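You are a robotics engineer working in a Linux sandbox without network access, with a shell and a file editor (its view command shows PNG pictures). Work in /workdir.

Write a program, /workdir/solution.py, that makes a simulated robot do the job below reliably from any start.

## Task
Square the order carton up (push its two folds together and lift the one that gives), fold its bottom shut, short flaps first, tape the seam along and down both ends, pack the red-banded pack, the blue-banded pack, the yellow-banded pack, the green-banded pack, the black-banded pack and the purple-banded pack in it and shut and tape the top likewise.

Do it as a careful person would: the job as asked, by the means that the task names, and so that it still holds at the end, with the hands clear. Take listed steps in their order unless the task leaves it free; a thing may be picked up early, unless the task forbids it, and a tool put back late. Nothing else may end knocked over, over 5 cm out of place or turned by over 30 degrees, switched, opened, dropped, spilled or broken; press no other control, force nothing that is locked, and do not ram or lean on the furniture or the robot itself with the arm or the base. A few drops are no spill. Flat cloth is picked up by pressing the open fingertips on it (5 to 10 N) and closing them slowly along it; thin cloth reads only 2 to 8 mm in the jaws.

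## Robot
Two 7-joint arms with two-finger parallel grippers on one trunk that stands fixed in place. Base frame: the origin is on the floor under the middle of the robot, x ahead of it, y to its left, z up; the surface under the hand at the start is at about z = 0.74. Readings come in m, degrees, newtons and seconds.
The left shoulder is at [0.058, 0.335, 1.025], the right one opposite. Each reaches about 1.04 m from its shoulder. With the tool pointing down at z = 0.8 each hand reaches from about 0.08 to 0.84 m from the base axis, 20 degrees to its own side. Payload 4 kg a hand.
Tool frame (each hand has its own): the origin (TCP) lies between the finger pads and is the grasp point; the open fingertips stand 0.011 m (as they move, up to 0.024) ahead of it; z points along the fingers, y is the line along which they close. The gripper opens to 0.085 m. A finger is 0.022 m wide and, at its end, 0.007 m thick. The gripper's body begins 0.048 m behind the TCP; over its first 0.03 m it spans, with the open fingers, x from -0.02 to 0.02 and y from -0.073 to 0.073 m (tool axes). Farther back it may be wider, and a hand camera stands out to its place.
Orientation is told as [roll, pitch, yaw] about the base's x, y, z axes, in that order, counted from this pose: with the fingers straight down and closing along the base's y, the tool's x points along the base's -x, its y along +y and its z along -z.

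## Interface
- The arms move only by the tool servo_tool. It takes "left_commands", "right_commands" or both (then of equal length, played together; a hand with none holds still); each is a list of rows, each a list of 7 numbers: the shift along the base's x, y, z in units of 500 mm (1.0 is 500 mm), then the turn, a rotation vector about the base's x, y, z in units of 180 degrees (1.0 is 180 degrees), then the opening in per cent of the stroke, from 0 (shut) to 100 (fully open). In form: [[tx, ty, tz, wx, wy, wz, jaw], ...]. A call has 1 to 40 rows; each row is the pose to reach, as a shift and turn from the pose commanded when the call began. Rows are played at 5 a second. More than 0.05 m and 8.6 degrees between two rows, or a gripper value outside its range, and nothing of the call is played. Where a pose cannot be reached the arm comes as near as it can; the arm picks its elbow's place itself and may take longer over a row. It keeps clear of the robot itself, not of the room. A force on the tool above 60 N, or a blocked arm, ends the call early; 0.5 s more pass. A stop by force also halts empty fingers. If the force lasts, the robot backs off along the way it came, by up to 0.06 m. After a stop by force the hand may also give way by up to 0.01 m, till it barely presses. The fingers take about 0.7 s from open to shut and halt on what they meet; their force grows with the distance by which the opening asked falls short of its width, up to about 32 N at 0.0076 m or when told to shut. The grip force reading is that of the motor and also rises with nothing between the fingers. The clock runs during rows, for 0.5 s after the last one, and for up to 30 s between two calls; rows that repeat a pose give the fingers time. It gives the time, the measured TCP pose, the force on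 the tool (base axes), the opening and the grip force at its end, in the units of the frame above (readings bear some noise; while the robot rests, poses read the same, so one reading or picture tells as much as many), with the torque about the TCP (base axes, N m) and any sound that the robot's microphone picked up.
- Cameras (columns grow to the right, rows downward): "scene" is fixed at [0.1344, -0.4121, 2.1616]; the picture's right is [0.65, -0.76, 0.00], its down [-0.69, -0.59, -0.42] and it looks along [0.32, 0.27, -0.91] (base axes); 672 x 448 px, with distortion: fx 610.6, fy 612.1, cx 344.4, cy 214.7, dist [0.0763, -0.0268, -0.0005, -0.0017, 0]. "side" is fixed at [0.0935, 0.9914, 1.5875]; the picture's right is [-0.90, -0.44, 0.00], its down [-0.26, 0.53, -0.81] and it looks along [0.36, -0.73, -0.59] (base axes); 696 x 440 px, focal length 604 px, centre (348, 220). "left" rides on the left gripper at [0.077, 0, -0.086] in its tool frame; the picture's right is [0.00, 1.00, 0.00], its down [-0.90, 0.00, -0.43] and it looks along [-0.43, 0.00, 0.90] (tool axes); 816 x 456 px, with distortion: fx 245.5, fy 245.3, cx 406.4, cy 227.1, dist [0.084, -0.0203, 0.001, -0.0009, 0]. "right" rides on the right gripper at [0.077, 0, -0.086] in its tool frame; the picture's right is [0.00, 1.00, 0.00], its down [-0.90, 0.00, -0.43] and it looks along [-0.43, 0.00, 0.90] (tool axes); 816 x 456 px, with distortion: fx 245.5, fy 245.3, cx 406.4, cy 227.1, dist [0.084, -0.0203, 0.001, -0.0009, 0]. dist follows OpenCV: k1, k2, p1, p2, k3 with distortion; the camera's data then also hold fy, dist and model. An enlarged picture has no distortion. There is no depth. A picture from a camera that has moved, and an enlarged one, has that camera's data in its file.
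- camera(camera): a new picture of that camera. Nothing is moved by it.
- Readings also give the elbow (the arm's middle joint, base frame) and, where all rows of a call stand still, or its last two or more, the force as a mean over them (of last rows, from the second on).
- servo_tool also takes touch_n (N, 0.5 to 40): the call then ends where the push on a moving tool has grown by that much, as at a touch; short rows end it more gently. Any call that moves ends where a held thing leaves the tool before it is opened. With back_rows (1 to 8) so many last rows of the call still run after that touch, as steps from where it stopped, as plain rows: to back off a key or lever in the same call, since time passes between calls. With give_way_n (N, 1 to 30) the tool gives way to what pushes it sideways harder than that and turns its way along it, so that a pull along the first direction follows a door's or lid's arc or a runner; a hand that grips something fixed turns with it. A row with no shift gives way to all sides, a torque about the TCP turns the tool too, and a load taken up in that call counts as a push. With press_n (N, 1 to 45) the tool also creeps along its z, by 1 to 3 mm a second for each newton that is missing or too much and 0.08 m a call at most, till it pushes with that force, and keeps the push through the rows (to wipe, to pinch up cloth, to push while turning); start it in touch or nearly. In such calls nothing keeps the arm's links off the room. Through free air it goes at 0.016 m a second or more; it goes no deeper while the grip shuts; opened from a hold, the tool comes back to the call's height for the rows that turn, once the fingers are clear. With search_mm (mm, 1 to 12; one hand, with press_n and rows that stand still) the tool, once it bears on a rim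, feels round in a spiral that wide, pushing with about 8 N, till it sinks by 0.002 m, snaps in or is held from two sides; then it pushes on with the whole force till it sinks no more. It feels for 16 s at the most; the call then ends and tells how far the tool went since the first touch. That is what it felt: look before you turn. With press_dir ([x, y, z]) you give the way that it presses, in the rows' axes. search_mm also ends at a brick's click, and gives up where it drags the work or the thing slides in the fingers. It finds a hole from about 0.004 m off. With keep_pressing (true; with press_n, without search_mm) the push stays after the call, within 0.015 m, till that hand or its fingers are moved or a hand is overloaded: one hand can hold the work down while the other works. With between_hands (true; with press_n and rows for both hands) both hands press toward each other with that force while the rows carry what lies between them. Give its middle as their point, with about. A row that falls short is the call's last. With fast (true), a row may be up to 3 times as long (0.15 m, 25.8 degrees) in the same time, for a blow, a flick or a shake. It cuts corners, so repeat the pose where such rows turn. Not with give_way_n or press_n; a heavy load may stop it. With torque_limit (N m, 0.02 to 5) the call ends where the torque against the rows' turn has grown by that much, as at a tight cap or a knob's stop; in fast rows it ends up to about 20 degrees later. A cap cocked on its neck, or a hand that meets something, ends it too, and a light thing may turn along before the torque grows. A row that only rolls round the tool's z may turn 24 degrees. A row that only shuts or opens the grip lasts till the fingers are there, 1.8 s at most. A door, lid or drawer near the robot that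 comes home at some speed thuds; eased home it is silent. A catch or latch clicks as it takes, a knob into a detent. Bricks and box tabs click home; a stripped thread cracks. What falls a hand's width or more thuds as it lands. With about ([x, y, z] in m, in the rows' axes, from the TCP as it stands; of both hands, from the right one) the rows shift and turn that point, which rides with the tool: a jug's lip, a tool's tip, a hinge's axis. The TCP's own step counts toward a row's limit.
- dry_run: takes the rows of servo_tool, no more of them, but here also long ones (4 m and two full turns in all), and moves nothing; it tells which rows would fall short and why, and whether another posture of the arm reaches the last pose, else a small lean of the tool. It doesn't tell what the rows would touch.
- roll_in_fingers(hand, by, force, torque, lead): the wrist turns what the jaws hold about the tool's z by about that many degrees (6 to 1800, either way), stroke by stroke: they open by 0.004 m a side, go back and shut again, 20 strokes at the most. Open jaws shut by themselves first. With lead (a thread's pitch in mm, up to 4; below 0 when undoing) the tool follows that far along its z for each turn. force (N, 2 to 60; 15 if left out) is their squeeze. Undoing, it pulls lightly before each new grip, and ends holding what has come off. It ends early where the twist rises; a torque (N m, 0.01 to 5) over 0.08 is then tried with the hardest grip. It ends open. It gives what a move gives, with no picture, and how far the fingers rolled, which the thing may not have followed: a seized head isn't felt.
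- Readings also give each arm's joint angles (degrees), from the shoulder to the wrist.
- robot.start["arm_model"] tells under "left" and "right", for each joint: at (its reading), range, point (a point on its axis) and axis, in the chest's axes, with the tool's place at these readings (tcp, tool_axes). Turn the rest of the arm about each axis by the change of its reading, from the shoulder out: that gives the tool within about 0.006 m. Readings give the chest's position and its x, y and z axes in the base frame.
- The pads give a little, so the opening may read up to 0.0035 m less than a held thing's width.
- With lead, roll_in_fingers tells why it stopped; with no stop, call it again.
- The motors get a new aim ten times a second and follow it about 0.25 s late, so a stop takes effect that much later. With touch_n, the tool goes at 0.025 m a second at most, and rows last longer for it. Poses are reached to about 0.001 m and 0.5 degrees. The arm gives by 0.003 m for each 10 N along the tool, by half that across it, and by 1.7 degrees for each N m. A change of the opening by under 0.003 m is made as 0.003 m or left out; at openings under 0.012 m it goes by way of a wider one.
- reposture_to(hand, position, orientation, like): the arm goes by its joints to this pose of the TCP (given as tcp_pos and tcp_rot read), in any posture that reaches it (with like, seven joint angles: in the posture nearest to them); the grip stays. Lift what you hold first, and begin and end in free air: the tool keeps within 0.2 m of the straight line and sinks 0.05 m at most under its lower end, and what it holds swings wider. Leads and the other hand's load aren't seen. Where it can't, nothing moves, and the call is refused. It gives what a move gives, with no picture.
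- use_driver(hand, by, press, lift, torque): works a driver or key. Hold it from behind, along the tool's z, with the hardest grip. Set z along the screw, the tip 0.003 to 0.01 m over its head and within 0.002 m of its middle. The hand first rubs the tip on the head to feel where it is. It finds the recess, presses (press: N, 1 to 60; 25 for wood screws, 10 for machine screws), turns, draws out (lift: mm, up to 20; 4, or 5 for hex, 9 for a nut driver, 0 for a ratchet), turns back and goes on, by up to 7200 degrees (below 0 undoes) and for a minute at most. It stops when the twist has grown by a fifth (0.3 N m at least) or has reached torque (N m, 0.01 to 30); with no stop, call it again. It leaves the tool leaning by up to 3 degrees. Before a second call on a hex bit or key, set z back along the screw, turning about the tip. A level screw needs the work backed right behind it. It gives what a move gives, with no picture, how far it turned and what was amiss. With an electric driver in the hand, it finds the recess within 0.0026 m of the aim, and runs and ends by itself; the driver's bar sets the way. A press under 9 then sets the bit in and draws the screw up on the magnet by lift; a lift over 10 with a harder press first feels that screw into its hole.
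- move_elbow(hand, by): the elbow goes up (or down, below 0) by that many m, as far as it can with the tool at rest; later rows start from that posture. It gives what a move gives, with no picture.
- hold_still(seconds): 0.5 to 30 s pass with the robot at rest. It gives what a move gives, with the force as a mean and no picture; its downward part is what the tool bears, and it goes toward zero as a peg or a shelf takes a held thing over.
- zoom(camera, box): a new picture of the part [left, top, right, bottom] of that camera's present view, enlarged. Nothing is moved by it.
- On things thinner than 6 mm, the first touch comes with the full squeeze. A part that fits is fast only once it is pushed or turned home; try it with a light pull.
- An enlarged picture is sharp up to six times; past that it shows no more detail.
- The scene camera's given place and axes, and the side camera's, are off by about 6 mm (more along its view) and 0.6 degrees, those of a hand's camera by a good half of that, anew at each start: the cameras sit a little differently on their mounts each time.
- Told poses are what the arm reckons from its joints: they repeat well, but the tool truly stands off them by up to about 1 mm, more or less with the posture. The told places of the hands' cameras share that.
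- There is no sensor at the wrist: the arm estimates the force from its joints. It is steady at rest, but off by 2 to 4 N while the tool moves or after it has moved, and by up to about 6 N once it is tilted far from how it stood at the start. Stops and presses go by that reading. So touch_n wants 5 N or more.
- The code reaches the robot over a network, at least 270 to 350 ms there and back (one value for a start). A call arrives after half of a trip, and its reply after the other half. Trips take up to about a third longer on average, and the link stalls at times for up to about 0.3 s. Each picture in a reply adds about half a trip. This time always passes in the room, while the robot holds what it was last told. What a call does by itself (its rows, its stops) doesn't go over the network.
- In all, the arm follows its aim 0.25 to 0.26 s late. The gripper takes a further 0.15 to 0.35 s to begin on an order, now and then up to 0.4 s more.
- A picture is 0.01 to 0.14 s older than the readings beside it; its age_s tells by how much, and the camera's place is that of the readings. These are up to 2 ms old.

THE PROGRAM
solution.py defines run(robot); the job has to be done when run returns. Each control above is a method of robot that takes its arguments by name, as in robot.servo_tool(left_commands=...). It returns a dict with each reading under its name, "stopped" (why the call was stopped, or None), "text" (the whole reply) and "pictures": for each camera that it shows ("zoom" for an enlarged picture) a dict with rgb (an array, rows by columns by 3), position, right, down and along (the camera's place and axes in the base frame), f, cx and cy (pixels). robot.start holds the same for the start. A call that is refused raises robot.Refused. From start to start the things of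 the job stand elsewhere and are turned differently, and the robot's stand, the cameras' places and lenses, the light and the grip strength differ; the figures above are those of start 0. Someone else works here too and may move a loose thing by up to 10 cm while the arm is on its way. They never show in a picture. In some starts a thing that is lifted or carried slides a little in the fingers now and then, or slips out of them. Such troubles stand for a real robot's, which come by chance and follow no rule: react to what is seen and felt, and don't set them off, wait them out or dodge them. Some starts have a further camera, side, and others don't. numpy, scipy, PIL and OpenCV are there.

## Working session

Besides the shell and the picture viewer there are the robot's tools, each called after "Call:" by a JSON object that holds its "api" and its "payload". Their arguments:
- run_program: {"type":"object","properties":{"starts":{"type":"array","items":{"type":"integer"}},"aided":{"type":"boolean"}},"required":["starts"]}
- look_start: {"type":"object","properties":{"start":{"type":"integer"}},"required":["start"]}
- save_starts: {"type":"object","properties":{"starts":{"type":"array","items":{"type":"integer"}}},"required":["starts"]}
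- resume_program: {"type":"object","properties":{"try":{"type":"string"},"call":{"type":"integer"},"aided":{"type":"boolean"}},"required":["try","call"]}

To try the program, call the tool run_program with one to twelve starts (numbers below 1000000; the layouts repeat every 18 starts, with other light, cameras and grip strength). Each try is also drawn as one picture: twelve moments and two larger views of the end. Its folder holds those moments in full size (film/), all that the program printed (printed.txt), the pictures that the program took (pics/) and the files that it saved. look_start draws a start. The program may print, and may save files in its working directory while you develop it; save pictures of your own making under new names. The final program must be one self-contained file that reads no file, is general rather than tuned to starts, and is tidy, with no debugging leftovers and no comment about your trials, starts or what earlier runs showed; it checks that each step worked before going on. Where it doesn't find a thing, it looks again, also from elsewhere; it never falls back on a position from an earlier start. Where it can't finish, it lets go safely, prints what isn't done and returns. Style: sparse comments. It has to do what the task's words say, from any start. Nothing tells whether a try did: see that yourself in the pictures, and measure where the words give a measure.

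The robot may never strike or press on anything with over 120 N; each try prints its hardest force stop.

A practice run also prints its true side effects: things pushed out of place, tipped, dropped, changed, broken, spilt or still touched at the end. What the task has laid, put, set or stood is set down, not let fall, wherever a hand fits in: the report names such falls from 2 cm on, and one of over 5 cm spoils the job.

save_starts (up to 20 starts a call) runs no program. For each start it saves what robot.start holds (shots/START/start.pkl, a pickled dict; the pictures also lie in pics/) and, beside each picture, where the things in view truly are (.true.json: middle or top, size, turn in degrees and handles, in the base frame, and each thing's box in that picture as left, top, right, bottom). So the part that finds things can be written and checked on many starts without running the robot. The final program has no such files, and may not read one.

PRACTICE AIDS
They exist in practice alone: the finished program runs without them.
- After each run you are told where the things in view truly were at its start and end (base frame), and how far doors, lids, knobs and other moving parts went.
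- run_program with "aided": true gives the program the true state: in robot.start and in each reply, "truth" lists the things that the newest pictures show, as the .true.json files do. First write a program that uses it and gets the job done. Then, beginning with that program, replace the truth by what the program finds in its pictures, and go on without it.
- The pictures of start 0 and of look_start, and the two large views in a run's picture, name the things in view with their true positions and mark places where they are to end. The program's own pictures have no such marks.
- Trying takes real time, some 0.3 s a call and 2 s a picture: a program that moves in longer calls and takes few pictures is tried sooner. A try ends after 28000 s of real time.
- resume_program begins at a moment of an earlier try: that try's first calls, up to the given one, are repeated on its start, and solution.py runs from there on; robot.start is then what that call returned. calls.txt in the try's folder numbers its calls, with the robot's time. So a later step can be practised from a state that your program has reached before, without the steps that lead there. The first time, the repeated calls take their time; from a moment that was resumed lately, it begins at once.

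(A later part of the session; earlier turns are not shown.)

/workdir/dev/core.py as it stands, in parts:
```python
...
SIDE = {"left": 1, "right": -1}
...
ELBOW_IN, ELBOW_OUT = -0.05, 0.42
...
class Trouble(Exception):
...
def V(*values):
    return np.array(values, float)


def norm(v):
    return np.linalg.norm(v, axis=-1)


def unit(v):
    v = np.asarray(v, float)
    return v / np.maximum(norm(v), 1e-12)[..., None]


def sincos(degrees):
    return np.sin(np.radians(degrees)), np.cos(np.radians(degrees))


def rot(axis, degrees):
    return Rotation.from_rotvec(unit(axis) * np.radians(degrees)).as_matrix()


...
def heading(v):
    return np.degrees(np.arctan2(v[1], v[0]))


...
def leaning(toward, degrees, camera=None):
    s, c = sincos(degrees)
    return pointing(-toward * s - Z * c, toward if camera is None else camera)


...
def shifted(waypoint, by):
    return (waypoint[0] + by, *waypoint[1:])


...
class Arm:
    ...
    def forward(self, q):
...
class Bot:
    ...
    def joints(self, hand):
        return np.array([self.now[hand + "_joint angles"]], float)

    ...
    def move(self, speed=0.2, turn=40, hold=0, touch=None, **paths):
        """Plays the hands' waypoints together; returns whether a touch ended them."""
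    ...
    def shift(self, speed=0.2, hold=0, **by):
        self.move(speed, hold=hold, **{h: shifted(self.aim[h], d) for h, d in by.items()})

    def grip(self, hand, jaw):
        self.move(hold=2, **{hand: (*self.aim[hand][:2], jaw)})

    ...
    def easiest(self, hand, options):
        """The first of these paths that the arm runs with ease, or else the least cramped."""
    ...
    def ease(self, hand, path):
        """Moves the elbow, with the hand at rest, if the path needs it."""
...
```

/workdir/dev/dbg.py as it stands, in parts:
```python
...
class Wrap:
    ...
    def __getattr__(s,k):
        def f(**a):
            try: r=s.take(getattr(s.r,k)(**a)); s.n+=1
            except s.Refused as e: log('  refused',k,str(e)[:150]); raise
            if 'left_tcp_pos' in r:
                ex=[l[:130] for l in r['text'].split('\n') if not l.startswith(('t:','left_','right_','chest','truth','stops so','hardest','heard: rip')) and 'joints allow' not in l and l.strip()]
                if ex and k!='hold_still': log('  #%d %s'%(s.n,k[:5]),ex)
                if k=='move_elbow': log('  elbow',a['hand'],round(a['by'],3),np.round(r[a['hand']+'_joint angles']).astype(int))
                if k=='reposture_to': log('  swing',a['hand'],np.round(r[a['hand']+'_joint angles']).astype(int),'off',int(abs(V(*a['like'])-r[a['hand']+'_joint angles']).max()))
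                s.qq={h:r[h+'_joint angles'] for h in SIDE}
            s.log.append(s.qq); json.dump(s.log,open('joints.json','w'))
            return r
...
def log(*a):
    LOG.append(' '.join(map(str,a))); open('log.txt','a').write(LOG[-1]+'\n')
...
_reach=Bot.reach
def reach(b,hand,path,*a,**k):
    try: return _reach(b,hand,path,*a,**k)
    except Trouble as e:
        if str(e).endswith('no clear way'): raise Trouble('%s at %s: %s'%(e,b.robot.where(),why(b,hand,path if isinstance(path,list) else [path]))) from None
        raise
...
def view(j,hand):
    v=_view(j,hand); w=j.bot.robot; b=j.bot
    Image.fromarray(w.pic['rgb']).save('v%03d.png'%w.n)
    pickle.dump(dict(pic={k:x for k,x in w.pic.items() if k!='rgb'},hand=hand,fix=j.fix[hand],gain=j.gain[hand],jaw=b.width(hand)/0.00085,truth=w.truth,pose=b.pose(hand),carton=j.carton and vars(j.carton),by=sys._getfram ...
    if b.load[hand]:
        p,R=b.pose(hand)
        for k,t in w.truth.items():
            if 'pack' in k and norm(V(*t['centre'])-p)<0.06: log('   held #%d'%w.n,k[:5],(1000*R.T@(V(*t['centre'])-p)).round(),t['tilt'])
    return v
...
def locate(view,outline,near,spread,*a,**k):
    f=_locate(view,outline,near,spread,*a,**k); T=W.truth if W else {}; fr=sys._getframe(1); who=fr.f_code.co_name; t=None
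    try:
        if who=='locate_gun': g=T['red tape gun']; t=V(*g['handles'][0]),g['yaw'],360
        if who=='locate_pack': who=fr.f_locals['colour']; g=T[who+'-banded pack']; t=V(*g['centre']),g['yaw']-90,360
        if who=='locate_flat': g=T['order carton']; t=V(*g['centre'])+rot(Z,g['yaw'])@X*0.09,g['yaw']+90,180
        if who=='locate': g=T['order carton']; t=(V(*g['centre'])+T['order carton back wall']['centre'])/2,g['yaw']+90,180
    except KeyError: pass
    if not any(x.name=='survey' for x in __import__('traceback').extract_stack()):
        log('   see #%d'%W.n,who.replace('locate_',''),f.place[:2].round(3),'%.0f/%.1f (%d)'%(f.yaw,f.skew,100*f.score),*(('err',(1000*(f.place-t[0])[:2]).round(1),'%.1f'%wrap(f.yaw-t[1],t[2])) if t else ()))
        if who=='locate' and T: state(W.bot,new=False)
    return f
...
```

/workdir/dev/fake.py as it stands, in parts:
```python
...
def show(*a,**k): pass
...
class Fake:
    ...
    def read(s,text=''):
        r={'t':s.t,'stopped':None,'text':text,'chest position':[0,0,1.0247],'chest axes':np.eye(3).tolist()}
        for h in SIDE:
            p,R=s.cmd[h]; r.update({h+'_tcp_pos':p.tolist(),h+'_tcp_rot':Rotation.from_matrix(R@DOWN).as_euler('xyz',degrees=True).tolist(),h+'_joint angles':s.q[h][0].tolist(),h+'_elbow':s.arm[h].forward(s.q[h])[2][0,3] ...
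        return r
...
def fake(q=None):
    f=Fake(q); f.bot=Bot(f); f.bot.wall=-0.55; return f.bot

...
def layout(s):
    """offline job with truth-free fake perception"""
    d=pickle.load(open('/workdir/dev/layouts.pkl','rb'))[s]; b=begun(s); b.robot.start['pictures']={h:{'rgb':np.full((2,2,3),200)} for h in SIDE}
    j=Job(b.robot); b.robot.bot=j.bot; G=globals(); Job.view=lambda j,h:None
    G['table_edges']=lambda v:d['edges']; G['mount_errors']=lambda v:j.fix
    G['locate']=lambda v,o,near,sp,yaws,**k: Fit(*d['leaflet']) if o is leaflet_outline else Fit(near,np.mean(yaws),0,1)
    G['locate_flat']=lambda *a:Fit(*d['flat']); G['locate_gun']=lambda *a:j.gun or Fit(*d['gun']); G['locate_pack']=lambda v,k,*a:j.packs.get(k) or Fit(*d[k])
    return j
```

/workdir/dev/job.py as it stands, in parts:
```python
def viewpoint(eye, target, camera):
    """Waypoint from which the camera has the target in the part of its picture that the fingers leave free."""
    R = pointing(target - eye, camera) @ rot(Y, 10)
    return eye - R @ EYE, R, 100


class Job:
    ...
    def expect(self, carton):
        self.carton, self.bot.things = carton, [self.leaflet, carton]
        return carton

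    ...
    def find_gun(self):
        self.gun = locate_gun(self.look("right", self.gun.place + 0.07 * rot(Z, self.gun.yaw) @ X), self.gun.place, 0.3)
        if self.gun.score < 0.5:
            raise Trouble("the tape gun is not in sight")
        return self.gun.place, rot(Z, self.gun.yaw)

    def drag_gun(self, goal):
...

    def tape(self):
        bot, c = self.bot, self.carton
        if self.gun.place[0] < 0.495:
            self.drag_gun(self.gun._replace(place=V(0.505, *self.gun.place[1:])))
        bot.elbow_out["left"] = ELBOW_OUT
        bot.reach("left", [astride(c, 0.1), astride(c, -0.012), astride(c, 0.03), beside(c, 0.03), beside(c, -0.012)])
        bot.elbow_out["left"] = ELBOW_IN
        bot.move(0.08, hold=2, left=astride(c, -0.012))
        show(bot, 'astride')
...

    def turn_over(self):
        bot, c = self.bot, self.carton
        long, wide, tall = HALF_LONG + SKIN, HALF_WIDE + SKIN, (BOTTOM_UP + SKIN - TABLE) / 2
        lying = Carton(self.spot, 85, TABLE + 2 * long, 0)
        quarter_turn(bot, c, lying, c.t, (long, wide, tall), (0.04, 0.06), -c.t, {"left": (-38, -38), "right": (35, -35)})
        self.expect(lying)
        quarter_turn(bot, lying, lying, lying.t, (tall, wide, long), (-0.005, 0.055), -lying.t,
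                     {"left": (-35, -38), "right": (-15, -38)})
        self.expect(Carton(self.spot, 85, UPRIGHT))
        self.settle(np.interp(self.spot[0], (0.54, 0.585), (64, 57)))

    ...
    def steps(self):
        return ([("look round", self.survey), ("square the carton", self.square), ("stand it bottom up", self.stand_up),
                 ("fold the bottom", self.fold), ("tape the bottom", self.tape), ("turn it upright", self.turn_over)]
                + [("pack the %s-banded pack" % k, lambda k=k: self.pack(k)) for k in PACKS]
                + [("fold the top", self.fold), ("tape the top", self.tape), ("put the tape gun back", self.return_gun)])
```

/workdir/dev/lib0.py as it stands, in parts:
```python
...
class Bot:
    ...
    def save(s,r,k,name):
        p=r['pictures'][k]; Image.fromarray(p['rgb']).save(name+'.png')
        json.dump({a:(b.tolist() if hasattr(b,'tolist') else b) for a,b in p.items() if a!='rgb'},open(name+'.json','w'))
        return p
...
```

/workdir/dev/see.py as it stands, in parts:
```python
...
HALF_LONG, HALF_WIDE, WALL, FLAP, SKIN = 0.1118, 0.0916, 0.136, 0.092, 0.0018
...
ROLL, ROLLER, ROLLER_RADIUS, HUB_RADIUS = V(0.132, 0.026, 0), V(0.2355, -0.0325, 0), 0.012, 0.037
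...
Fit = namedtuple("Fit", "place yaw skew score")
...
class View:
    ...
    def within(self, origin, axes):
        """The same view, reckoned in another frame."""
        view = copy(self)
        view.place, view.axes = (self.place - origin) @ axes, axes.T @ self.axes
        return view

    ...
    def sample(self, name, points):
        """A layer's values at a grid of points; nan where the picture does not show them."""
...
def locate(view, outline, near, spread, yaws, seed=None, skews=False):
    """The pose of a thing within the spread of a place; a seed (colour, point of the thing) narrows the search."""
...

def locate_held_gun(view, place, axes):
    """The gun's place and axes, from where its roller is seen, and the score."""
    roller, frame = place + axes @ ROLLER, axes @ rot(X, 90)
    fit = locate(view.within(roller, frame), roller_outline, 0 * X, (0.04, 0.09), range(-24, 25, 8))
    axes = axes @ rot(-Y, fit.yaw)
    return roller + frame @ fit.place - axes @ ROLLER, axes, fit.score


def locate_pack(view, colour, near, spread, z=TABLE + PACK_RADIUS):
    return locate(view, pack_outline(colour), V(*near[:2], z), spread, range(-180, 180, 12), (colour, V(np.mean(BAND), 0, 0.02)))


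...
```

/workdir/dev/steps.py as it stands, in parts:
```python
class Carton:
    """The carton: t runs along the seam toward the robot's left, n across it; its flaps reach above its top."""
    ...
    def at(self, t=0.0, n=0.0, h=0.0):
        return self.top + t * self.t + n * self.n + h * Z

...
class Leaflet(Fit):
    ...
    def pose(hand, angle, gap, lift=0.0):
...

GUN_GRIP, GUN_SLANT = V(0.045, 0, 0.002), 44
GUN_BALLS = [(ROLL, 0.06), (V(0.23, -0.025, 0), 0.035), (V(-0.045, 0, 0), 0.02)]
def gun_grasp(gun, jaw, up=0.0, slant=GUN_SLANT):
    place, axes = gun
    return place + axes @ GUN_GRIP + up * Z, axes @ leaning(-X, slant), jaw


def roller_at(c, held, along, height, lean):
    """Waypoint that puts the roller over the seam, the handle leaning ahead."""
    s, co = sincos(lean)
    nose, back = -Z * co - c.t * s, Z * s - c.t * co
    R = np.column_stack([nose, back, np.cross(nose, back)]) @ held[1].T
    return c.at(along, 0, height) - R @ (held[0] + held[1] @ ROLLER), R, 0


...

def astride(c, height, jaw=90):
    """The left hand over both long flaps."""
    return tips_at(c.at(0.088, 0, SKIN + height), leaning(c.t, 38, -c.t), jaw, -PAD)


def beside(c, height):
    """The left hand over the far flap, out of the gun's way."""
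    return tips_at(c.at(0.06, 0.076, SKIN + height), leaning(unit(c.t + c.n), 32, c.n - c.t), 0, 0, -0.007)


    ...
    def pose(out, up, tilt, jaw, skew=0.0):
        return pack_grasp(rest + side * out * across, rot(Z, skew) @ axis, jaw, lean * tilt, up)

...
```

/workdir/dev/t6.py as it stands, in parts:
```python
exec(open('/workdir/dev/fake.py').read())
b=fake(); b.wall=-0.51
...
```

```bash
cd /workdir && python3 - <<'E'
p='dev/see.py'; s=open(p).read()
a=s.index("def locate_held_gun"); b=s.index("def locate_pack(view")
s=s[:a]+s[b:]
open(p,'w').write(s)
p='dev/steps.py'; s=open(p).read()
a=s.index("def roller_at("); b=s.index("def astride(")
s=s[:a]+'''def gun_in_hand(shift=0 * X):
    """The gun's place and axes in the tool frame, with its roller shifted toward the nose (x) and along itself (y)."""
    axes = leaning(-X, GUN_SLANT).T
    arm = ROLLER - GUN_GRIP + V(shift[0], 0, shift[1])
    turned = axes @ rot(-Y, heading(V(arm[0], shift[1])))
    return axes @ arm - turned @ ROLLER, turned


def locate_roller(view, tool):
    place, axes = gun_in_hand()
    view = view.within(tool[0] + tool[1] @ (place + axes @ ROLLER), tool[1] @ axes @ rot(X, 90))
    return locate(view, roller_outline, 0 * X, (0.04, 0.08), range(-24, 25, 8))


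def roller_at(c, held, along, height, lean, aside=0.0):
    """Waypoint that puts the roller over the seam, the handle leaning ahead."""
    s, co = sincos(lean)
    nose, back = -Z * co - c.t * s, Z * s - c.t * co
    R = np.column_stack([nose, back, np.cross(nose, back)]) @ held[1].T
    return c.at(along, aside, height) - R @ (held[0] + held[1] @ ROLLER), R, 0


def tape_strokes(c, held):
    """The roller's way: into sight, to the first end, up it and to the middle, on and down the other end, and off."""
    end, top = HALF_LONG + SKIN + ROLLER_RADIUS, SKIN + ROLLER_RADIUS
    wall = end - 0.013
    strokes = ([(-0.05, 0.09, 0, 0.03), (0.012, 0.05, 5, 0.03)],
               [(-end - 0.025, 0.05, -3), (-end - 0.015, -TAB, -3), (-wall, -TAB, -3)],
               [(-wall, -0.002, -3), (-end + 0.012, top - 0.007, 3), (-end + 0.022, top - 0.006, 12), (0, top - 0.006, 15)],
               [(0.05, top - 0.006, 35), (end - 0.022, top - 0.007, 50), (end - 0.009, top - 0.008, 55),
                (end + 0.003, 0, 57), (end + 0.003, -0.013, 57), (wall, -0.013, 57), (wall, -TAB, 57)],
               [(0.15, -0.06, 48), (0.16, 0.06, 25), (0.02, 0.08, 5)])
    return [[roller_at(c, held, *w) for w in stroke] for stroke in strokes]


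def taped(c, views):
    """Whether the tape shows on the seam and on each end."""
    end = HALF_LONG + SKIN
    parts = [[c.at(t, 0, SKIN) for t in np.linspace(-0.1, 0.1, 21)]]
    parts += [[c.at(t, 0, -h) for h in np.linspace(0.012, 0.042, 7)] for t in (end, -end)]
    for points in parts:
        warmth = np.array([v.sample("warmth", np.array(points)[:, None] + V(-0.045, 0, 0.045)[:, None] * c.n) for v in views])
        if np.mean(np.fmax.reduce(warmth[..., 1] - warmth[..., ::2].mean(2)) > 0.2) < 0.85:
            return False
    return True


'''+s[b:]
s=s.replace("GUN_GRIP, GUN_SLANT = V(0.045, 0, 0.002), 44","GUN_GRIP, GUN_SLANT, TAB = V(0.045, 0, 0.002), 44, 0.064")
open(p,'w').write(s)
p='dev/job.py'; s=open(p).read()
a=s.index("    def tape(self):"); b=s.index("    def turn_over(self):")
s=s[:a]+'''    def hold_shut(self):
        """The left hand presses both long flaps down."""
        bot, c = self.bot, self.carton
        bot.elbow_out["left"] = ELBOW_OUT
        try:
            bot.reach("left", [astride(c, 0.1), astride(c, -0.012), astride(c, 0.03), beside(c, 0.03), beside(c, -0.012)])
        finally:
            bot.elbow_out["left"] = ELBOW_IN
        for _ in range(3):
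            bot.move(0.08, hold=2, left=[astride(c, 0.015), astride(c, -0.012)])
            show(bot, 'astride')
            fit = locate(self.view("left"), lid_outline, c.at(h=SKIN), 0.04, c.yaw + np.arange(-12, 13, 4))
            before, c = c, self.expect(Carton(fit.place, fit.yaw, c.top[2], 0))
            if norm(c.top - before.top) < 0.008:
                return c
            self.let_up()
        raise Trouble("the flaps do not lie shut")

    def let_up(self):
        p, R, _ = self.bot.aim["left"]
        self.bot.move(0.12, left=[(p + 0.008 * Z, R, 100), (p + 0.04 * Z, R, 100)])

    def take_gun(self):
        bot = self.bot
        gun = self.find_gun()
        lift = gun_lift(gun)
        bot.reach("right", [gun_grasp(gun, 60, 0.12), gun_grasp(gun, 60)] + lift)
        bot.move(0.1, right=gun_grasp(gun, 60))
        bot.grip("right", 0)
        place, axes = gun_in_hand()
        bot.load["right"] = [(*(place + axes @ middle), radius) for middle, radius in GUN_BALLS]
        bot.move(0.12, right=lift)

    def lay_gun_down(self):
        bot, gun = self.bot, (self.gun.place, rot(Z, self.gun.yaw))
        lift = gun_lift(gun)
        bot.reach("right", lift[::-1] + [gun_grasp(gun, 0)])
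        bot.move(0.1, right=[lift[0], gun_grasp(gun, 0, 0.02)])
        bot.move(0.03, right=gun_grasp(gun, 0))
        bot.load["right"] = []
        bot.grip("right", 60)
        bot.move(right=gun_grasp(gun, 60, 0.12))

    def run_tape(self):
        bot, c = self.bot, self.carton
        sight, onto, first, second, off = tape_strokes(c, gun_in_hand())
        bot.reach("right", sight + onto + first, first[-1:] + second + off)
        bot.move(0.08, hold=2, right=sight)
        fit = locate_roller(self.view("left"), bot.pose("right"))
        held = gun_in_hand(fit.place)
        sight, onto, first, second, off = tape_strokes(c, held)
        bot.move(0.1, right=onto[:2])
        bot.move(0.02, hold=2, right=onto[2])
        show(bot, 'stick')
        bot.move(0.05, 25, right=first)
        show(bot, 'mid')
        bot.ease("right", second + off)
        fit = locate_roller(self.view("left"), bot.pose("right"))
        self.let_up()
        bot.move(0.12, left=beside(c, 0.03))
        bot.move(0.05, left=beside(c, -0.012))
        bot.move(0.045, 25, hold=1, right=second[:-2])
        bot.move(0.03, hold=1, right=second[-2])
        show(bot, 'in')
        bot.move(0.04, hold=1, right=second[-1])
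        show(bot, 'far')
        bot.move(0.08, right=off)
        show(bot, 'off')
        bot.shift(0.1, left=0.08 * Z)

    def tape_holds(self):
        bot, c, views = self.bot, self.carton, []
        for h, side in SIDE.items():
            edge = c.at(side * HALF_LONG)
            options = [[viewpoint(edge + 0.2 * unit(side * c.t + up * Z - aside * c.n), edge, camera)]
                       for aside in (0.3, 1) for up in (1.2, 2) for camera in (-side * c.t, side * c.t, c.n)]
            bot.reach(h, bot.easiest(h, options))
            views.append(self.view(h))
        return taped(c, views)

    def tape(self):
        if self.gun.place[0] < 0.495:
            self.drag_gun(self.gun._replace(place=V(0.505, *self.gun.place[1:])))
        self.hold_shut()
        self.take_gun()
        self.run_tape()
        self.lay_gun_down()
        if not self.tape_holds():
            raise Trouble("the tape does not cover the seam and both ends")

'''+s[b:]
open(p,'w').write(s)
p='dev/steps.py'; s=open(p).read()
s=s.replace('''def gun_in_hand(''','''def gun_lift(gun):
    return [gun_grasp(gun, 0, 0.1), shifted(gun_grasp(gun, 0, 0.22), V(0.04, 0.03, 0))]


def gun_in_hand(''',1)
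open(p,'w').write(s)
p='dev/dbg.py'; s=open(p).read()
s=s.replace("if who=='locate': g=","if who in('locate','hold_shut'): g=").replace("if who=='locate' and T","if who in('locate','hold_shut') and T")
s=s.replace("return _reach(b","return _reach(b").replace("""    if b.load[hand]:
        p,R""","""    if hand=='left' and b.load['right'] and 'red tape gun' in w.truth:
        p,R=b.pose('right'); g=w.truth['red tape gun']; log('   gun',(1000*R.T@(V(*g['handles'][0])-p)).round(),g['tilt'])
    if b.load[hand]:
        p,R""")
s=s.replace("log('  #%d %s'%(s.n,k[:5]),ex)","log('  #%d %s'%(s.n,k[:5]),*[e.split('; the comm')[0] for e in ex])")
open(p,'w').write(s)
p='dev/fake.py'; s=open(p).read()
s=s.replace("    G['locate_flat']=","    G['locate_roller']=lambda *a:Fit(V(0,-0.012,0),0,0,1); G['taped']=lambda *a:True\n    G['locate_flat']=")
open(p,'w').write(s)
E
SKIP="6 7 8 9 10 11" ./off 0 1 2 3; ./mk2 - 0 5
```

```text
0 {'lim': (6, 'lay_gun_down:161')} swings 35 t 669 cpu 66
1 {} swings 37 t 702 cpu 76
2 {} swings 32 t 647 cpu 53
3 {} swings 25 t 624 cpu 50
```

Call:
{"api": "run_program", "payload": {"starts": [36,1,2,3], "aided": true}}

```text
start 36: the program ran to its end; ended at 301 s after 95 calls; force stops 0; side effects: order carton back bottom is still touched; order carton front bottom is still touched; picture: runs/057_start36/film.png
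truly, at the start (base frame, m): order carton middle [0.595, 0.02, 0.742], turned -90.0 degrees; red-banded pack middle [0.457, 0.276, 0.765], turned 0.0 degrees; order carton inside top [0.533, 0.02, 0.833], turned -90.0 degrees; blue-banded pack middle [0.542, 0.276, 0.765], turned 0.0 degrees; yellow-banded pack middle [0.627, 0.276, 0.765], turned 0.0 degrees; green-banded pack middle [0.712, 0.276, 0.765], turned 0.0 degrees; black-banded pack middle [0.515, -0.51, 0.765], turned 90.0 degrees; purple-banded pack middle [0.725, -0.51, 0.765], turned 90.0 degrees; order carton back bottom flap middle [0.481, -0.16, 0.752], turned to 0.0 degrees (shut 90.0, open 0.0); order carton back wall middle [0.595, -0.16, 0.752], turned to 178.0 degrees (shut 90.0, open 0.0); order carton front bottom flap middle [0.481, 0.02, 0.742], turned to 0.0 degrees (shut 90.0, open 0.0); order carton left bottom flap middle [0.485, 0.04, 0.749], turned to 0.0 degrees (shut 90.0, open 0.0); order carton left wall middle [0.595, 0.04, 0.749], turned to 2.0 degrees (shut 90.0, open 0.0); order carton back top flap middle [0.709, -0.16, 0.752], turned to 0.0 degrees (shut 90.0, open 0.0); red tape gun middle [0.594, -0.374, 0.769], turned 0.0 degrees
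truly, at the end (base frame, m): order carton middle [0.498, -0.021, 0.899], turned -40.0 degrees; red-banded pack middle [0.457, 0.276, 0.765], turned 0.0 degrees; order carton inside top [0.557, 0.05, 0.961], turned -40.0 degrees; blue-banded pack middle [0.542, 0.276, 0.765], turned 0.0 degrees; yellow-banded pack middle [0.627, 0.276, 0.765], turned 0.0 degrees; green-banded pack middle [0.712, 0.276, 0.765], turned 0.0 degrees; black-banded pack middle [0.515, -0.51, 0.765], turned 90.0 degrees; purple-banded pack middle [0.725, -0.51, 0.765], turned 90.0 degrees; order carton left bottom flap middle [0.506, 0.092, 0.965], turned to 88.0 degrees (shut 90.0, open 0.0); order carton front bottom flap middle [0.522, 0.009, 0.992], turned to 56.9 degrees (shut 90.0, open 0.0); order carton back bottom flap middle [0.591, 0.09, 0.991], turned to 58.7 degrees (shut 90.0, open 0.0); order carton left wall middle [0.471, 0.122, 0.899], turned to 89.8 degrees (shut 90.0, open 0.0); order carton right bottom flap middle [0.608, 0.007, 0.965], turned to 88.1 degrees (shut 90.0, open 0.0); order carton back wall middle [0.616, 0.12, 0.899], turned to 90.2 degrees (shut 90.0, open 0.0); order carton right wall middle [0.643, -0.022, 0.899], turned to 89.8 degrees (shut 90.0, open 0.0); order carton left top flap middle [0.471, 0.122, 0.789], turned to -0.0 degrees (shut 90.0, open 0.0)
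truly, parts that move: order carton back bottom flap turns from 90 (shut) to 0 (open) degrees: 0 at the start, 0 to 90.3 on the way, 58.7 at the end; order carton back wall turns from 90 (shut) to 0 (open) degrees: 178 at the start, 45 to 178 on the way, 90.2 at the end; order carton front bottom flap turns from 90 (shut) to 0 (open) degrees: 0 at the start, 0 to 90.3 on the way, 56.9 at the end; order carton left bottom flap turns from 90 (shut) to 0 (open) degrees: 0 at the start, 0 to 100.1 on the way, 88 at the end; order carton left wall turns from 90 (shut) to 0 (open) degrees: 2 at the start, 2 to 135 on the way, 89.8 at the end; order carton back top flap turns from 90 (shut) to 0 (open) degrees: 0 at the start, 0 to 1.4 on the way, 1.4 at the end; order carton left top flap turns from 90 (shut) to 0 (open) degrees: 0 at the start, 0 to 0 on the way, -0 at the end; order carton front top flap turns from 90 (shut) to 0 (open) degrees: 0 at the start, -0.5 to 0.8 on the way, 0.8 at the end
0@0 1@18 2@40 3@63 4@79
TROUBLE the flaps do not lie shut [('tape', 1229), ('hold_shut', 1162)]

start 1: the program ran to its end; ended at 273 s after 80 calls; force stops 0; side effects: none; picture: runs/057_start1/film.png
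truly, at the start (base frame, m): order carton middle [0.495, 0.07, 0.742], turned -90.0 degrees; red-banded pack middle [0.357, 0.326, 0.765], turned 0.0 degrees; order carton inside top [0.433, 0.07, 0.833], turned -90.0 degrees; blue-banded pack middle [0.442, 0.326, 0.765], turned 0.0 degrees; yellow-banded pack middle [0.527, 0.326, 0.765], turned 0.0 degrees; green-banded pack middle [0.612, 0.326, 0.765], turned 0.0 degrees; black-banded pack middle [0.415, -0.46, 0.765], turned 90.0 degrees; purple-banded pack middle [0.625, -0.46, 0.765], turned 90.0 degrees; order carton left wall middle [0.495, 0.09, 0.749], turned to 2.0 degrees (shut 90.0, open 0.0); order carton left bottom flap middle [0.385, 0.09, 0.749], turned to 0.0 degrees (shut 90.0, open 0.0); order carton left top flap middle [0.605, 0.09, 0.749], turned to 0.0 degrees (shut 90.0, open 0.0); order carton front bottom flap middle [0.381, 0.07, 0.742], turned to 0.0 degrees (shut 90.0, open 0.0); order carton front top flap middle [0.609, 0.07, 0.742], turned to 0.0 degrees (shut 90.0, open 0.0); order carton back bottom flap middle [0.381, -0.11, 0.752], turned to 0.0 degrees (shut 90.0, open 0.0); order carton back wall middle [0.495, -0.11, 0.752], turned to 178.0 degrees (shut 90.0, open 0.0); red tape gun middle [0.494, -0.324, 0.769], turned 0.0 degrees
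truly, at the end (base frame, m): order carton middle [0.489, 0.005, 0.899], turned -40.0 degrees; red-banded pack middle [0.357, 0.326, 0.765], turned 0.0 degrees; order carton inside top [0.548, 0.075, 0.961], turned -40.0 degrees; blue-banded pack middle [0.442, 0.326, 0.765], turned 0.0 degrees; yellow-banded pack middle [0.527, 0.326, 0.765], turned 0.0 degrees; green-banded pack middle [0.612, 0.326, 0.765], turned 0.0 degrees; black-banded pack middle [0.415, -0.46, 0.765], turned 90.0 degrees; purple-banded pack middle [0.625, -0.46, 0.765], turned 90.0 degrees; order carton back bottom flap middle [0.59, 0.119, 1.0], turned to 43.3 degrees (shut 90.0, open 0.0); order carton front bottom flap middle [0.512, 0.032, 0.995], turned to 51.7 degrees (shut 90.0, open 0.0); order carton left bottom flap middle [0.498, 0.116, 0.964], turned to 88.7 degrees (shut 90.0, open 0.0); order carton right bottom flap middle [0.601, 0.032, 0.964], turned to 88.5 degrees (shut 90.0, open 0.0); order carton back wall middle [0.61, 0.143, 0.899], turned to 91.6 degrees (shut 90.0, open 0.0); order carton left wall middle [0.464, 0.146, 0.899], turned to 88.4 degrees (shut 90.0, open 0.0); red tape gun middle [0.493, -0.327, 0.769], turned -1.0 degrees; order carton right wall middle [0.635, 0.002, 0.899], turned to 88.4 degrees (shut 90.0, open 0.0)
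truly, parts that move: order carton left wall turns from 90 (shut) to 0 (open) degrees: 2 at the start, 2 to 135 on the way, 88.4 at the end; order carton left bottom flap turns from 90 (shut) to 0 (open) degrees: 0 at the start, -0.2 to 99.6 on the way, 88.7 at the end; order carton left top flap turns from 90 (shut) to 0 (open) degrees: 0 at the start, 0 to 0 on the way, -0 at the end; order carton front bottom flap turns from 90 (shut) to 0 (open) degrees: 0 at the start, 0 to 90.5 on the way, 51.7 at the end; order carton front top flap turns from 90 (shut) to 0 (open) degrees: 0 at the start, -0.9 to 0.4 on the way, 0.4 at the end; order carton back bottom flap turns from 90 (shut) to 0 (open) degrees: 0 at the start, 0 to 87.9 on the way, 43.3 at the end; order carton back wall turns from 90 (shut) to 0 (open) degrees: 178 at the start, 45 to 178 on the way, 91.6 at the end; order carton back top flap turns from 90 (shut) to 0 (open) degrees: 0 at the start, 0 to 2.2 on the way, 2.2 at the end
0@0 1@18 2@35 3@59 4@75
TROUBLE stopped in row 19 (right hand): the arm was blocked (upper arm on something outside) [('tape', 1228), ('drag_gun', 1138), ('reach', 1389)]

start 2: the program ran to its end; ended at 422 s after 126 calls; force stops 0; side effects: none; picture: runs/057_start2/film.png
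truly, at the start (base frame, m): order carton middle [0.595, 0.07, 0.742], turned -90.0 degrees; red-banded pack middle [0.457, 0.326, 0.765], turned 0.0 degrees; order carton inside top [0.533, 0.07, 0.833], turned -90.0 degrees; blue-banded pack middle [0.542, 0.326, 0.765], turned 0.0 degrees; yellow-banded pack middle [0.627, 0.326, 0.765], turned 0.0 degrees; green-banded pack middle [0.712, 0.326, 0.765], turned 0.0 degrees; black-banded pack middle [0.514, -0.46, 0.765], turned 90.0 degrees; purple-banded pack middle [0.724, -0.46, 0.765], turned 90.0 degrees; order carton back bottom flap middle [0.481, -0.11, 0.752], turned to 0.0 degrees (shut 90.0, open 0.0); order carton back wall middle [0.595, -0.11, 0.752], turned to 178.0 degrees (shut 90.0, open 0.0); red tape gun middle [0.594, -0.325, 0.769], turned 0.0 degrees; order carton back top flap middle [0.709, -0.11, 0.752], turned to 0.0 degrees (shut 90.0, open 0.0); order carton left bottom flap middle [0.485, 0.09, 0.749], turned to 0.0 degrees (shut 90.0, open 0.0); order carton front bottom flap middle [0.481, 0.07, 0.742], turned to 0.0 degrees (shut 90.0, open 0.0); order carton left wall middle [0.595, 0.09, 0.749], turned to 2.0 degrees (shut 90.0, open 0.0)
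truly, at the end (base frame, m): order carton middle [0.525, -0.036, 0.899], turned -40.0 degrees; red-banded pack middle [0.457, 0.326, 0.765], turned 0.0 degrees; order carton inside top [0.584, 0.035, 0.961], turned -40.0 degrees; blue-banded pack middle [0.542, 0.326, 0.765], turned 0.0 degrees; yellow-banded pack middle [0.627, 0.326, 0.765], turned 0.0 degrees; green-banded pack middle [0.712, 0.326, 0.765], turned 0.0 degrees; black-banded pack middle [0.514, -0.46, 0.765], turned 90.0 degrees; purple-banded pack middle [0.724, -0.46, 0.765], turned 90.0 degrees; order carton left bottom flap middle [0.534, 0.074, 0.963], turned to 89.7 degrees (shut 90.0, open 0.0); order carton right bottom flap middle [0.638, -0.008, 0.963], turned to 89.7 degrees (shut 90.0, open 0.0); order carton right wall middle [0.672, -0.038, 0.899], turned to 87.9 degrees (shut 90.0, open 0.0); order carton front bottom flap middle [0.554, 0.0, 0.967], turned to 89.9 degrees (shut 90.0, open 0.0); order carton left wall middle [0.5, 0.105, 0.899], turned to 87.9 degrees (shut 90.0, open 0.0); order carton back bottom flap middle [0.618, 0.067, 0.967], turned to 90.0 degrees (shut 90.0, open 0.0); order carton back wall middle [0.647, 0.102, 0.899], turned to 92.1 degrees (shut 90.0, open 0.0); order carton right top flap middle [0.672, -0.038, 0.789], turned to -0.0 degrees (shut 90.0, open 0.0)
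truly, parts that move: order carton back bottom flap turns from 90 (shut) to 0 (open) degrees: 0 at the start, 0 to 90.3 on the way, 90 at the end; order carton back wall turns from 90 (shut) to 0 (open) degrees: 178 at the start, 45 to 178 on the way, 92.1 at the end; order carton back top flap turns from 90 (shut) to 0 (open) degrees: 0 at the start, 0 to 1.3 on the way, 0.9 at the end; order carton left bottom flap turns from 90 (shut) to 0 (open) degrees: 0 at the start, -0.4 to 98.8 on the way, 89.7 at the end; order carton front bottom flap turns from 90 (shut) to 0 (open) degrees: 0 at the start, 0 to 90.4 on the way, 89.9 at the end; order carton left wall turns from 90 (shut) to 0 (open) degrees: 2 at the start, 2 to 135 on the way, 87.9 at the end; order carton left top flap turns from 90 (shut) to 0 (open) degrees: 0 at the start, 0 to 0 on the way, -0 at the end; order carton front top flap turns from 90 (shut) to 0 (open) degrees: 0 at the start, -0.5 to 0.7 on the way, 0.7 at the end
0@0 1@18 2@35 3@59 4@75
TROUBLE the tape does not cover the seam and both ends [('tape', 1234)]

start 3: the program ran to its end; ended at 401 s after 124 calls; force stops 0; side effects: none; picture: runs/057_start3/film.png
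truly, at the start (base frame, m): order carton middle [0.66, 0.043, 0.742], turned -112.0 degrees; red-banded pack middle [0.507, 0.276, 0.765], turned 0.0 degrees; order carton inside top [0.603, 0.067, 0.833], turned -112.0 degrees; blue-banded pack middle [0.596, 0.292, 0.765], turned -1.0 degrees; yellow-banded pack middle [0.677, 0.276, 0.765], turned 0.0 degrees; green-banded pack middle [0.765, 0.275, 0.765], turned -6.0 degrees; black-banded pack middle [0.576, -0.552, 0.765], turned 87.0 degrees; purple-banded pack middle [0.851, -0.538, 0.765], turned 71.0 degrees; order carton back wall middle [0.591, -0.123, 0.752], turned to 178.0 degrees (shut 90.0, open 0.0); order carton back bottom flap middle [0.486, -0.079, 0.752], turned to 0.0 degrees (shut 90.0, open 0.0); order carton back top flap middle [0.697, -0.166, 0.752], turned to 0.0 degrees (shut 90.0, open 0.0); red tape gun middle [0.634, -0.358, 0.769], turned -9.0 degrees; order carton front bottom flap middle [0.555, 0.087, 0.742], turned to 0.0 degrees (shut 90.0, open 0.0); order carton left wall middle [0.668, 0.062, 0.749], turned to 2.0 degrees (shut 90.0, open 0.0); order carton left bottom flap middle [0.566, 0.104, 0.749], turned to 0.0 degrees (shut 90.0, open 0.0); order carton front top flap middle [0.765, 0.0, 0.742], turned to 0.0 degrees (shut 90.0, open 0.0)
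truly, at the end (base frame, m): order carton middle [0.517, -0.022, 0.899], turned -35.0 degrees; red-banded pack middle [0.507, 0.276, 0.765], turned 0.0 degrees; order carton inside top [0.57, 0.053, 0.961], turned -35.0 degrees; blue-banded pack middle [0.596, 0.292, 0.765], turned -1.0 degrees; yellow-banded pack middle [0.677, 0.276, 0.765], turned 0.0 degrees; green-banded pack middle [0.765, 0.275, 0.765], turned -6.0 degrees; black-banded pack middle [0.576, -0.552, 0.765], turned 87.0 degrees; purple-banded pack middle [0.851, -0.538, 0.765], turned 71.0 degrees; order carton left bottom flap middle [0.516, 0.09, 0.963], turned to 90.0 degrees (shut 90.0, open 0.0); order carton right bottom flap middle [0.625, 0.015, 0.963], turned to 90.0 degrees (shut 90.0, open 0.0); order carton front bottom flap middle [0.543, 0.016, 0.967], turned to 90.2 degrees (shut 90.0, open 0.0); order carton right wall middle [0.662, -0.012, 0.899], turned to 88.9 degrees (shut 90.0, open 0.0); order carton left wall middle [0.48, 0.117, 0.899], turned to 88.9 degrees (shut 90.0, open 0.0); order carton back bottom flap middle [0.599, 0.089, 0.967], turned to 90.2 degrees (shut 90.0, open 0.0); order carton back wall middle [0.625, 0.127, 0.899], turned to 91.1 degrees (shut 90.0, open 0.0); order carton right top flap middle [0.662, -0.012, 0.789], turned to 0.0 degrees (shut 90.0, open 0.0)
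truly, parts that move: order carton back wall turns from 90 (shut) to 0 (open) degrees: 178 at the start, 45 to 178 on the way, 91.1 at the end; order carton back bottom flap turns from 90 (shut) to 0 (open) degrees: 0 at the start, 0 to 90.3 on the way, 90.2 at the end; order carton back top flap turns from 90 (shut) to 0 (open) degrees: 0 at the start, 0 to 2.4 on the way, 0.8 at the end; order carton front bottom flap turns from 90 (shut) to 0 (open) degrees: 0 at the start, 0 to 90.3 on the way, 90.2 at the end; order carton left wall turns from 90 (shut) to 0 (open) degrees: 2 at the start, 2 to 135 on the way, 88.9 at the end; order carton left bottom flap turns from 90 (shut) to 0 (open) degrees: 0 at the start, -0.1 to 99.6 on the way, 90 at the end; order carton front top flap turns from 90 (shut) to 0 (open) degrees: 0 at the start, -0.4 to 0.8 on the way, 0.8 at the end; order carton right wall turns from 90 (shut) to 0 (open) degrees: 2 at the start, 2 to 135 on the way, 88.9 at the end
0@0 1@18 2@36 3@60 4@79
```

```bash
cd /workdir; cat > lg <<'E'
#!/bin/bash
# lg RUN [grep -v pattern]
for d in /workdir/runs/$1*; do echo "--- ${d##*/}"; grep -v "^  elbow\|^  swing\|${2:-zzzz}" $d/log.txt | sed 's/  */ /g; s/stopped in row/row/; s/the held thing left the tool/LEFT/' | cut -c1-${W:-130}; done
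E
chmod +x lg; ./lg 057 "^sq\|^pinch\|^short\|^near\|^==\|  C "
```

```text
--- 057_start1
 fix [-1.2 3.3 -0.5 1.6 -5.1 4. ] [-3.3 5.3 -3.9 5.5 8. 1.8] wall -0.61 spot [0.547 0.0722 0.74 ] scores [75, 77, 79, 77, 81, 82, 
 see #21 flat [ 0.499 -0.021] 0/0.0 (71) err [ 3.7 -1.2] 0.1
 see #22 flat [ 0.496 -0.026] 0/0.0 (71) err [ 1.3 -5.5] 0.3
 see #35 locate [0.545 0.051] -0/0.0 (80) err [-2.2 3.3] -0.2
turned #46 | l [544 210 941] F[-1.1 8.2 0. ] w52 | r [592 -59 940] F[ 1.8 -7.7 -1.9] w52
 see #51 locate [0.549 0.073] 10/-2.0 (78) err [-0.3 -0.3] 0.2
 see #59 locate [0.548 0.071] 49/-0.8 (79) err [-0. -0.2] 0.1
far #73 | l [560 99 993] F[3. 1.5 3.5] w0 | r [517 37 988] F[-0.5 -1.1 12.7] w69
 #74 servo row 5 (right hand): LEFT
 see #78 gun [ 0.399 -0.344] -0/0.0 (72) err [-1. -1.4] 0.6
 #80 servo the right upper arm leant on something, up to 78 N row 19 (right hand): the arm was blocked (upper arm on something out
TROUBLE row 19 (right hand): the arm was blocked (upper arm on something outside) [('tape', 1228), ('drag_gun', 1138), ('reach', 1
--- 057_start2
 fix [ 2.1 4.1 1.3 -2.2 -1.2 0.3] [ 2.6 2.9 -1.9 1. 4.7 -3.5] wall -0.615 spot [0.585 0.03 0.74 ] scores [71, 74, 78, 67, 44, 62, 
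 see #21 flat [ 0.598 -0.021] 0/0.0 (68) err [ 3.5 -1.3] 0.1
 see #22 flat [ 0.596 -0.022] -1/0.0 (72) err [ 0.8 -2.1] -0.7
 see #35 locate [0.585 0.01 ] -1/0.0 (69) err [-0.4 2.7] -1.4
 #41 servo the right upper arm leant on something, up to 28 N
 #42 move_ the right upper arm leant on something, up to 32 N
turned #46 | l [582 168 940] F[-1.3 8.3 1.7] w52 | r [ 630 -102 941] F[-0.4 -8.4 -0.1] w51
 see #51 locate [0.588 0.032] 11/-1.1 (79) err [-0.7 0.8] 0.7
 see #59 locate [0.584 0.03 ] 47/0.1 (81) err [-1.1 0.5] -0.6
far #74 | l [598 58 992] F[3.4 0.5 6.4] w0 | r [552 -3 988] F[-2.4 -1.9 11.3] w69
astride #83 | l [520 87 984] F[-1.5 1.9 22.4] w78 | r [ 465 -99 1087] F[-1.9 -1.5 3. ] w68
 see #84 hold_shut [0.586 0.033] 50/0.0 (77) err [-0.7 -0.3] -0.2
 see #87 gun [ 0.496 -0.343] 0/0.0 (60) err [-3.9 -1.3] 0.3
 gun [ 30. 1. -26.] 90
 see #96 roller [ 0.012 -0.001] -17/0.0 (75)
stick #98 rip | l [520 87 984] F[-1.5 1.1 21.2] w78 | r [ 706 -73 1104] F[ 4.2 -4.5 -2.4] w22
mid #99 rip, snap | l [520 87 984] F[-1.2 0.9 20.8] w78 | r [ 568 45 1179] F[-0.9 -1.6 -6.9] w22
 gun [ 31. -0. -26.] 90
 see #102 roller [0.008 0.002] -2/0.0 (97)
in #107 rip | l [590 136 989] F[ 0.8 0.1 13.8] w0 | r [ 378 204 1091] F[-4.1 3.2 -6.1] w22
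far #108 rip | l [590 136 989] F[ 0.8 0.1 13.9] w0 | r [ 379 204 1040] F[-2.7 -0.1 -5. ] w22
 #109 servo heard: snap
off #109 snap | l [590 136 989] F[ 0.5 0.4 14. ] w0 | r [ 580 34 1251] F[-1.6 -0.5 -4.5] w22
TROUBLE the tape does not cover the seam and both ends [('tape', 1234)]
--- 057_start3
 fix [ 3.8 -3.5 -2. -2.5 -1.9 10. ] [-1. -2.5 -7.2 -4.7 2.4 -9. ] wall -0.65 spot [0.585 0.03 0.74 ] scores [63, 80, 79, 78, 70, 7
 see #21 flat [ 0.628 -0.041] -23/0.0 (65) err [ 2.2 -0.2] -1.4
 see #22 flat [ 0.626 -0.041] -23/0.0 (79) err [-0.8 -0.3] -0.8
 #31 servo row 5 (right hand): LEFT
 see #36 locate [0.583 0.009] 0/0.0 (83) err [-2.5 3.6] 0.4
turned #47 | l [582 168 941] F[ 2.5 6.4 -5. ] w52 | r [ 629 -101 940] F[ 3.8 -5.4 2.4] w52
 see #52 locate [0.587 0.031] 10/-3.0 (84) err [-0.1 -0.2] 0.3
 see #60 locate [0.586 0.031] 48/-1.0 (85) err [-0.5 -0. ] 0.2
far #77 | l [598 58 992] F[4.1 1.4 1.8] w0 | r [555 -2 989] F[-1.6 0.4 13.5] w69
 #78 servo row 4 (right hand): LEFT
astride #87 | l [521 88 985] F[ 3.2 0.4 19.1] w78 | r [ 469 -100 1087] F[1.4 1.5 1.1] w68
 see #88 hold_shut [0.574 0.047] 52/0.0 (83) err [ 0.2 -0.5] -0.6
astride #90 | l [507 97 986] F[ 4.1 -0.7 21.4] w78 | r [ 469 -100 1087] F[0.3 2.2 2.3] w68
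 see #91 hold_shut [0.57 0.043] 50/0.0 (33) err [ 4.1 -8.8] -2.0
 see #94 gun [ 0.537 -0.362] -8/0.0 (73) err [-1.9 -0.6] 0.6
 gun [ 30. 0. -30.] 93
 see #101 roller [ 0.003 -0.008] -20/0.0 (76)
stick #103 | l [506 98 986] F[ 2.6 0.3 20.6] w78 | r [ 688 -59 1096] F[ 3.6 -1.1 -1.4] w22
mid #104 rip, rip, rip | l [507 97 985] F[ 3.2 -1.5 18.4] w78 | r [ 554 52 1175] F[2.2 0.9 5.3] w22
 gun [ 31. 1. -29.] 90
 see #107 roller [ 0.003 -0.005] -8/0.0 (83)
in #112 | l [575 144 990] F[ 5.7 -1.5 11.2] w0 | r [ 365 211 1083] F[-7. 8.5 0.4] w22
far #113 rip | l [575 144 990] F[ 5.5 -1.7 11.5] w0 | r [ 365 210 1032] F[-4.3 8.4 0.4] w22
 #114 servo heard: snap
off #114 snap | l [575 144 990] F[ 4.7 -1. 11.9] w0 | r [ 566 43 1238] F[ 0.4 0.9 -1.8] w22
--- 057_start36
 fix [ 0.4 0.5 -0.9 0.4 5.1 8.8] [ 1.1 -0.3 3. 2.6 4.7 -4.1] wall -0.6699999999999999 spot [0.585 0.03 0.74 ] scores [65, 77, 76, 
 see #21 flat [ 0.593 -0.071] 1/0.0 (68) err [-2.1 -0.9] 0.7
 see #22 flat [ 0.599 -0.07 ] -0/0.0 (75) err [3.6 0. ] -0.3
 see #25 flat [ 0.592 -0.072] 0/0.0 (68) err [-3.3 -1.7] 0.1
 see #26 flat [ 0.597 -0.072] 0/0.0 (75) err [ 1.8 -2.5] 0.1
 #35 servo row 4 (right hand): LEFT
 see #40 locate [0.588 0.009] 1/0.0 (82) err [0.9 3.6] 0.5
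turned #50 | l [581 167 942] F[-1. 11.8 2.9] w50 | r [ 630 -102 940] F[-1.1 -6.2 -1.1] w52
 see #55 locate [0.588 0.031] 10/-0.6 (73) err [0.2 0.8] 0.1
 see #63 locate [0.586 0.03 ] 48/-0.4 (74) err [0.6 0.9] 0.1
far #77 | l [599 57 993] F[0.4 5.3 5. ] w0 | r [555 -3 988] F[-4. -0.6 10.5] w69
 #78 servo row 4 (right hand): LEFT
astride #87 | l [521 87 984] F[-1.5 5.7 19.9] w80 | r [ 468 -101 1086] F[-1.3 0.1 -1.2] w67
 see #88 hold_shut [0.572 0.045] 51/0.0 (82) err [0.3 0.3] 0.0
astride #90 | l [505 96 986] F[ 2.6 2.9 21.5] w79 | r [ 468 -101 1086] F[-1.4 -0.8 -1.2] w67
 see #91 hold_shut [0.566 0.039] 49/0.0 (28) err [ 4.7 -9.3] -0.9
astride #93 | l [499 95 985] F[-1.6 6.3 20.2] w79 | r [ 467 -101 1086] F[-1.4 -0.4 -1.6] w67
 see #94 hold_shut [0.556 0.049] 50/0.0 (83) err [-0.2 0.7] -0.2
TROUBLE the flaps do not lie shut [('tape', 1229), ('hold_shut', 1162)]
```

```bash
cd /workdir; cat > /tmp/a.py <<'E'
exec(open('/workdir/dev/fake.py').read())
b=fake(); A=b.arm['right']
for r,ns in (('057_start1',(78,79,80)),('057_start2',(39,40,41,42,43))):
    L=json.load(open(f'runs/{r}/joints.json'))
    for n in ns:
        q=np.array([L[n-1]['right']]); P=A.forward(q)[2][0]; print(r,n,q[0],'elbow',P[3],'wrist',P[5])
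E
python3 /tmp/a.py; grep -h "elbow right" runs/057_start2/log.txt | head -5; ls runs/057_start1/pics | tail -4; python3 - <<'E'
from PIL import Image
import glob
a=Image.open('/workdir/runs/057_start1/film.png').crop((0,600,1280,1000)); a.save('/workdir/pics/m.png')
E
```

```text
057_start1 78 [-53.8  17.  -62.2 121.6  24.   42.6 -23. ] elbow [ 0.1224 -0.4301  1.4287] wrist [ 0.3548 -0.3415  1.2363]
057_start1 79 [-49.7  14.8 -56.  121.8  19.7  41.4 -18.4] elbow [ 0.12   -0.4134  1.4329] wrist [ 0.3544 -0.3417  1.2358]
057_start1 80 [-77.9  36.7 -89.2 115.9  46.5  60.7  96.5] elbow [ 0.1002 -0.5733  1.3658] wrist [ 0.3591 -0.4318  1.2572]
057_start2 39 [ 19.1  37.9 -46.6  55.9  34.7  89.9 -56. ] elbow [ 0.3032 -0.2536  1.3595] wrist [0.472  0.0098 1.3916]
057_start2 40 [ 26.6  33.9 -27.3  56.3  22.2  86.2 -49.2] elbow [ 0.2704 -0.2314  1.3756] wrist [0.4714 0.0099 1.3923]
057_start2 41 [-42.5  62.5 -66.4  95.    3.3  43.3  85. ] elbow [ 0.3269 -0.5871  1.2241] wrist [ 0.5454 -0.3944  1.1056]
057_start2 42 [-26.9  46.2 -31.1  95.8 -39.4  52.5 119.9] elbow [ 0.3259 -0.472   1.3183] wrist [ 0.5445 -0.3955  1.1055]
057_start2 43 [-27.   46.2 -31.1  95.7 -39.4  52.4 119.9] elbow [ 0.3257 -0.4724  1.3183] wrist [ 0.5448 -0.3965  1.1058]
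  elbow right -0.116 [-23  52 -95  78  53 101 119]
  elbow right 0.021 [ 27  34 -27  56  22  86 -49]
  elbow right 0.097 [-27  46 -31  96 -39  52 120]
  elbow right -0.011 [-42  20 -70  88   8  57 -68]
  elbow right 0.053 [ -40   47 -113  107   62   64  146]
079_left.json
079_left.png
103_right.json
103_right.png
```

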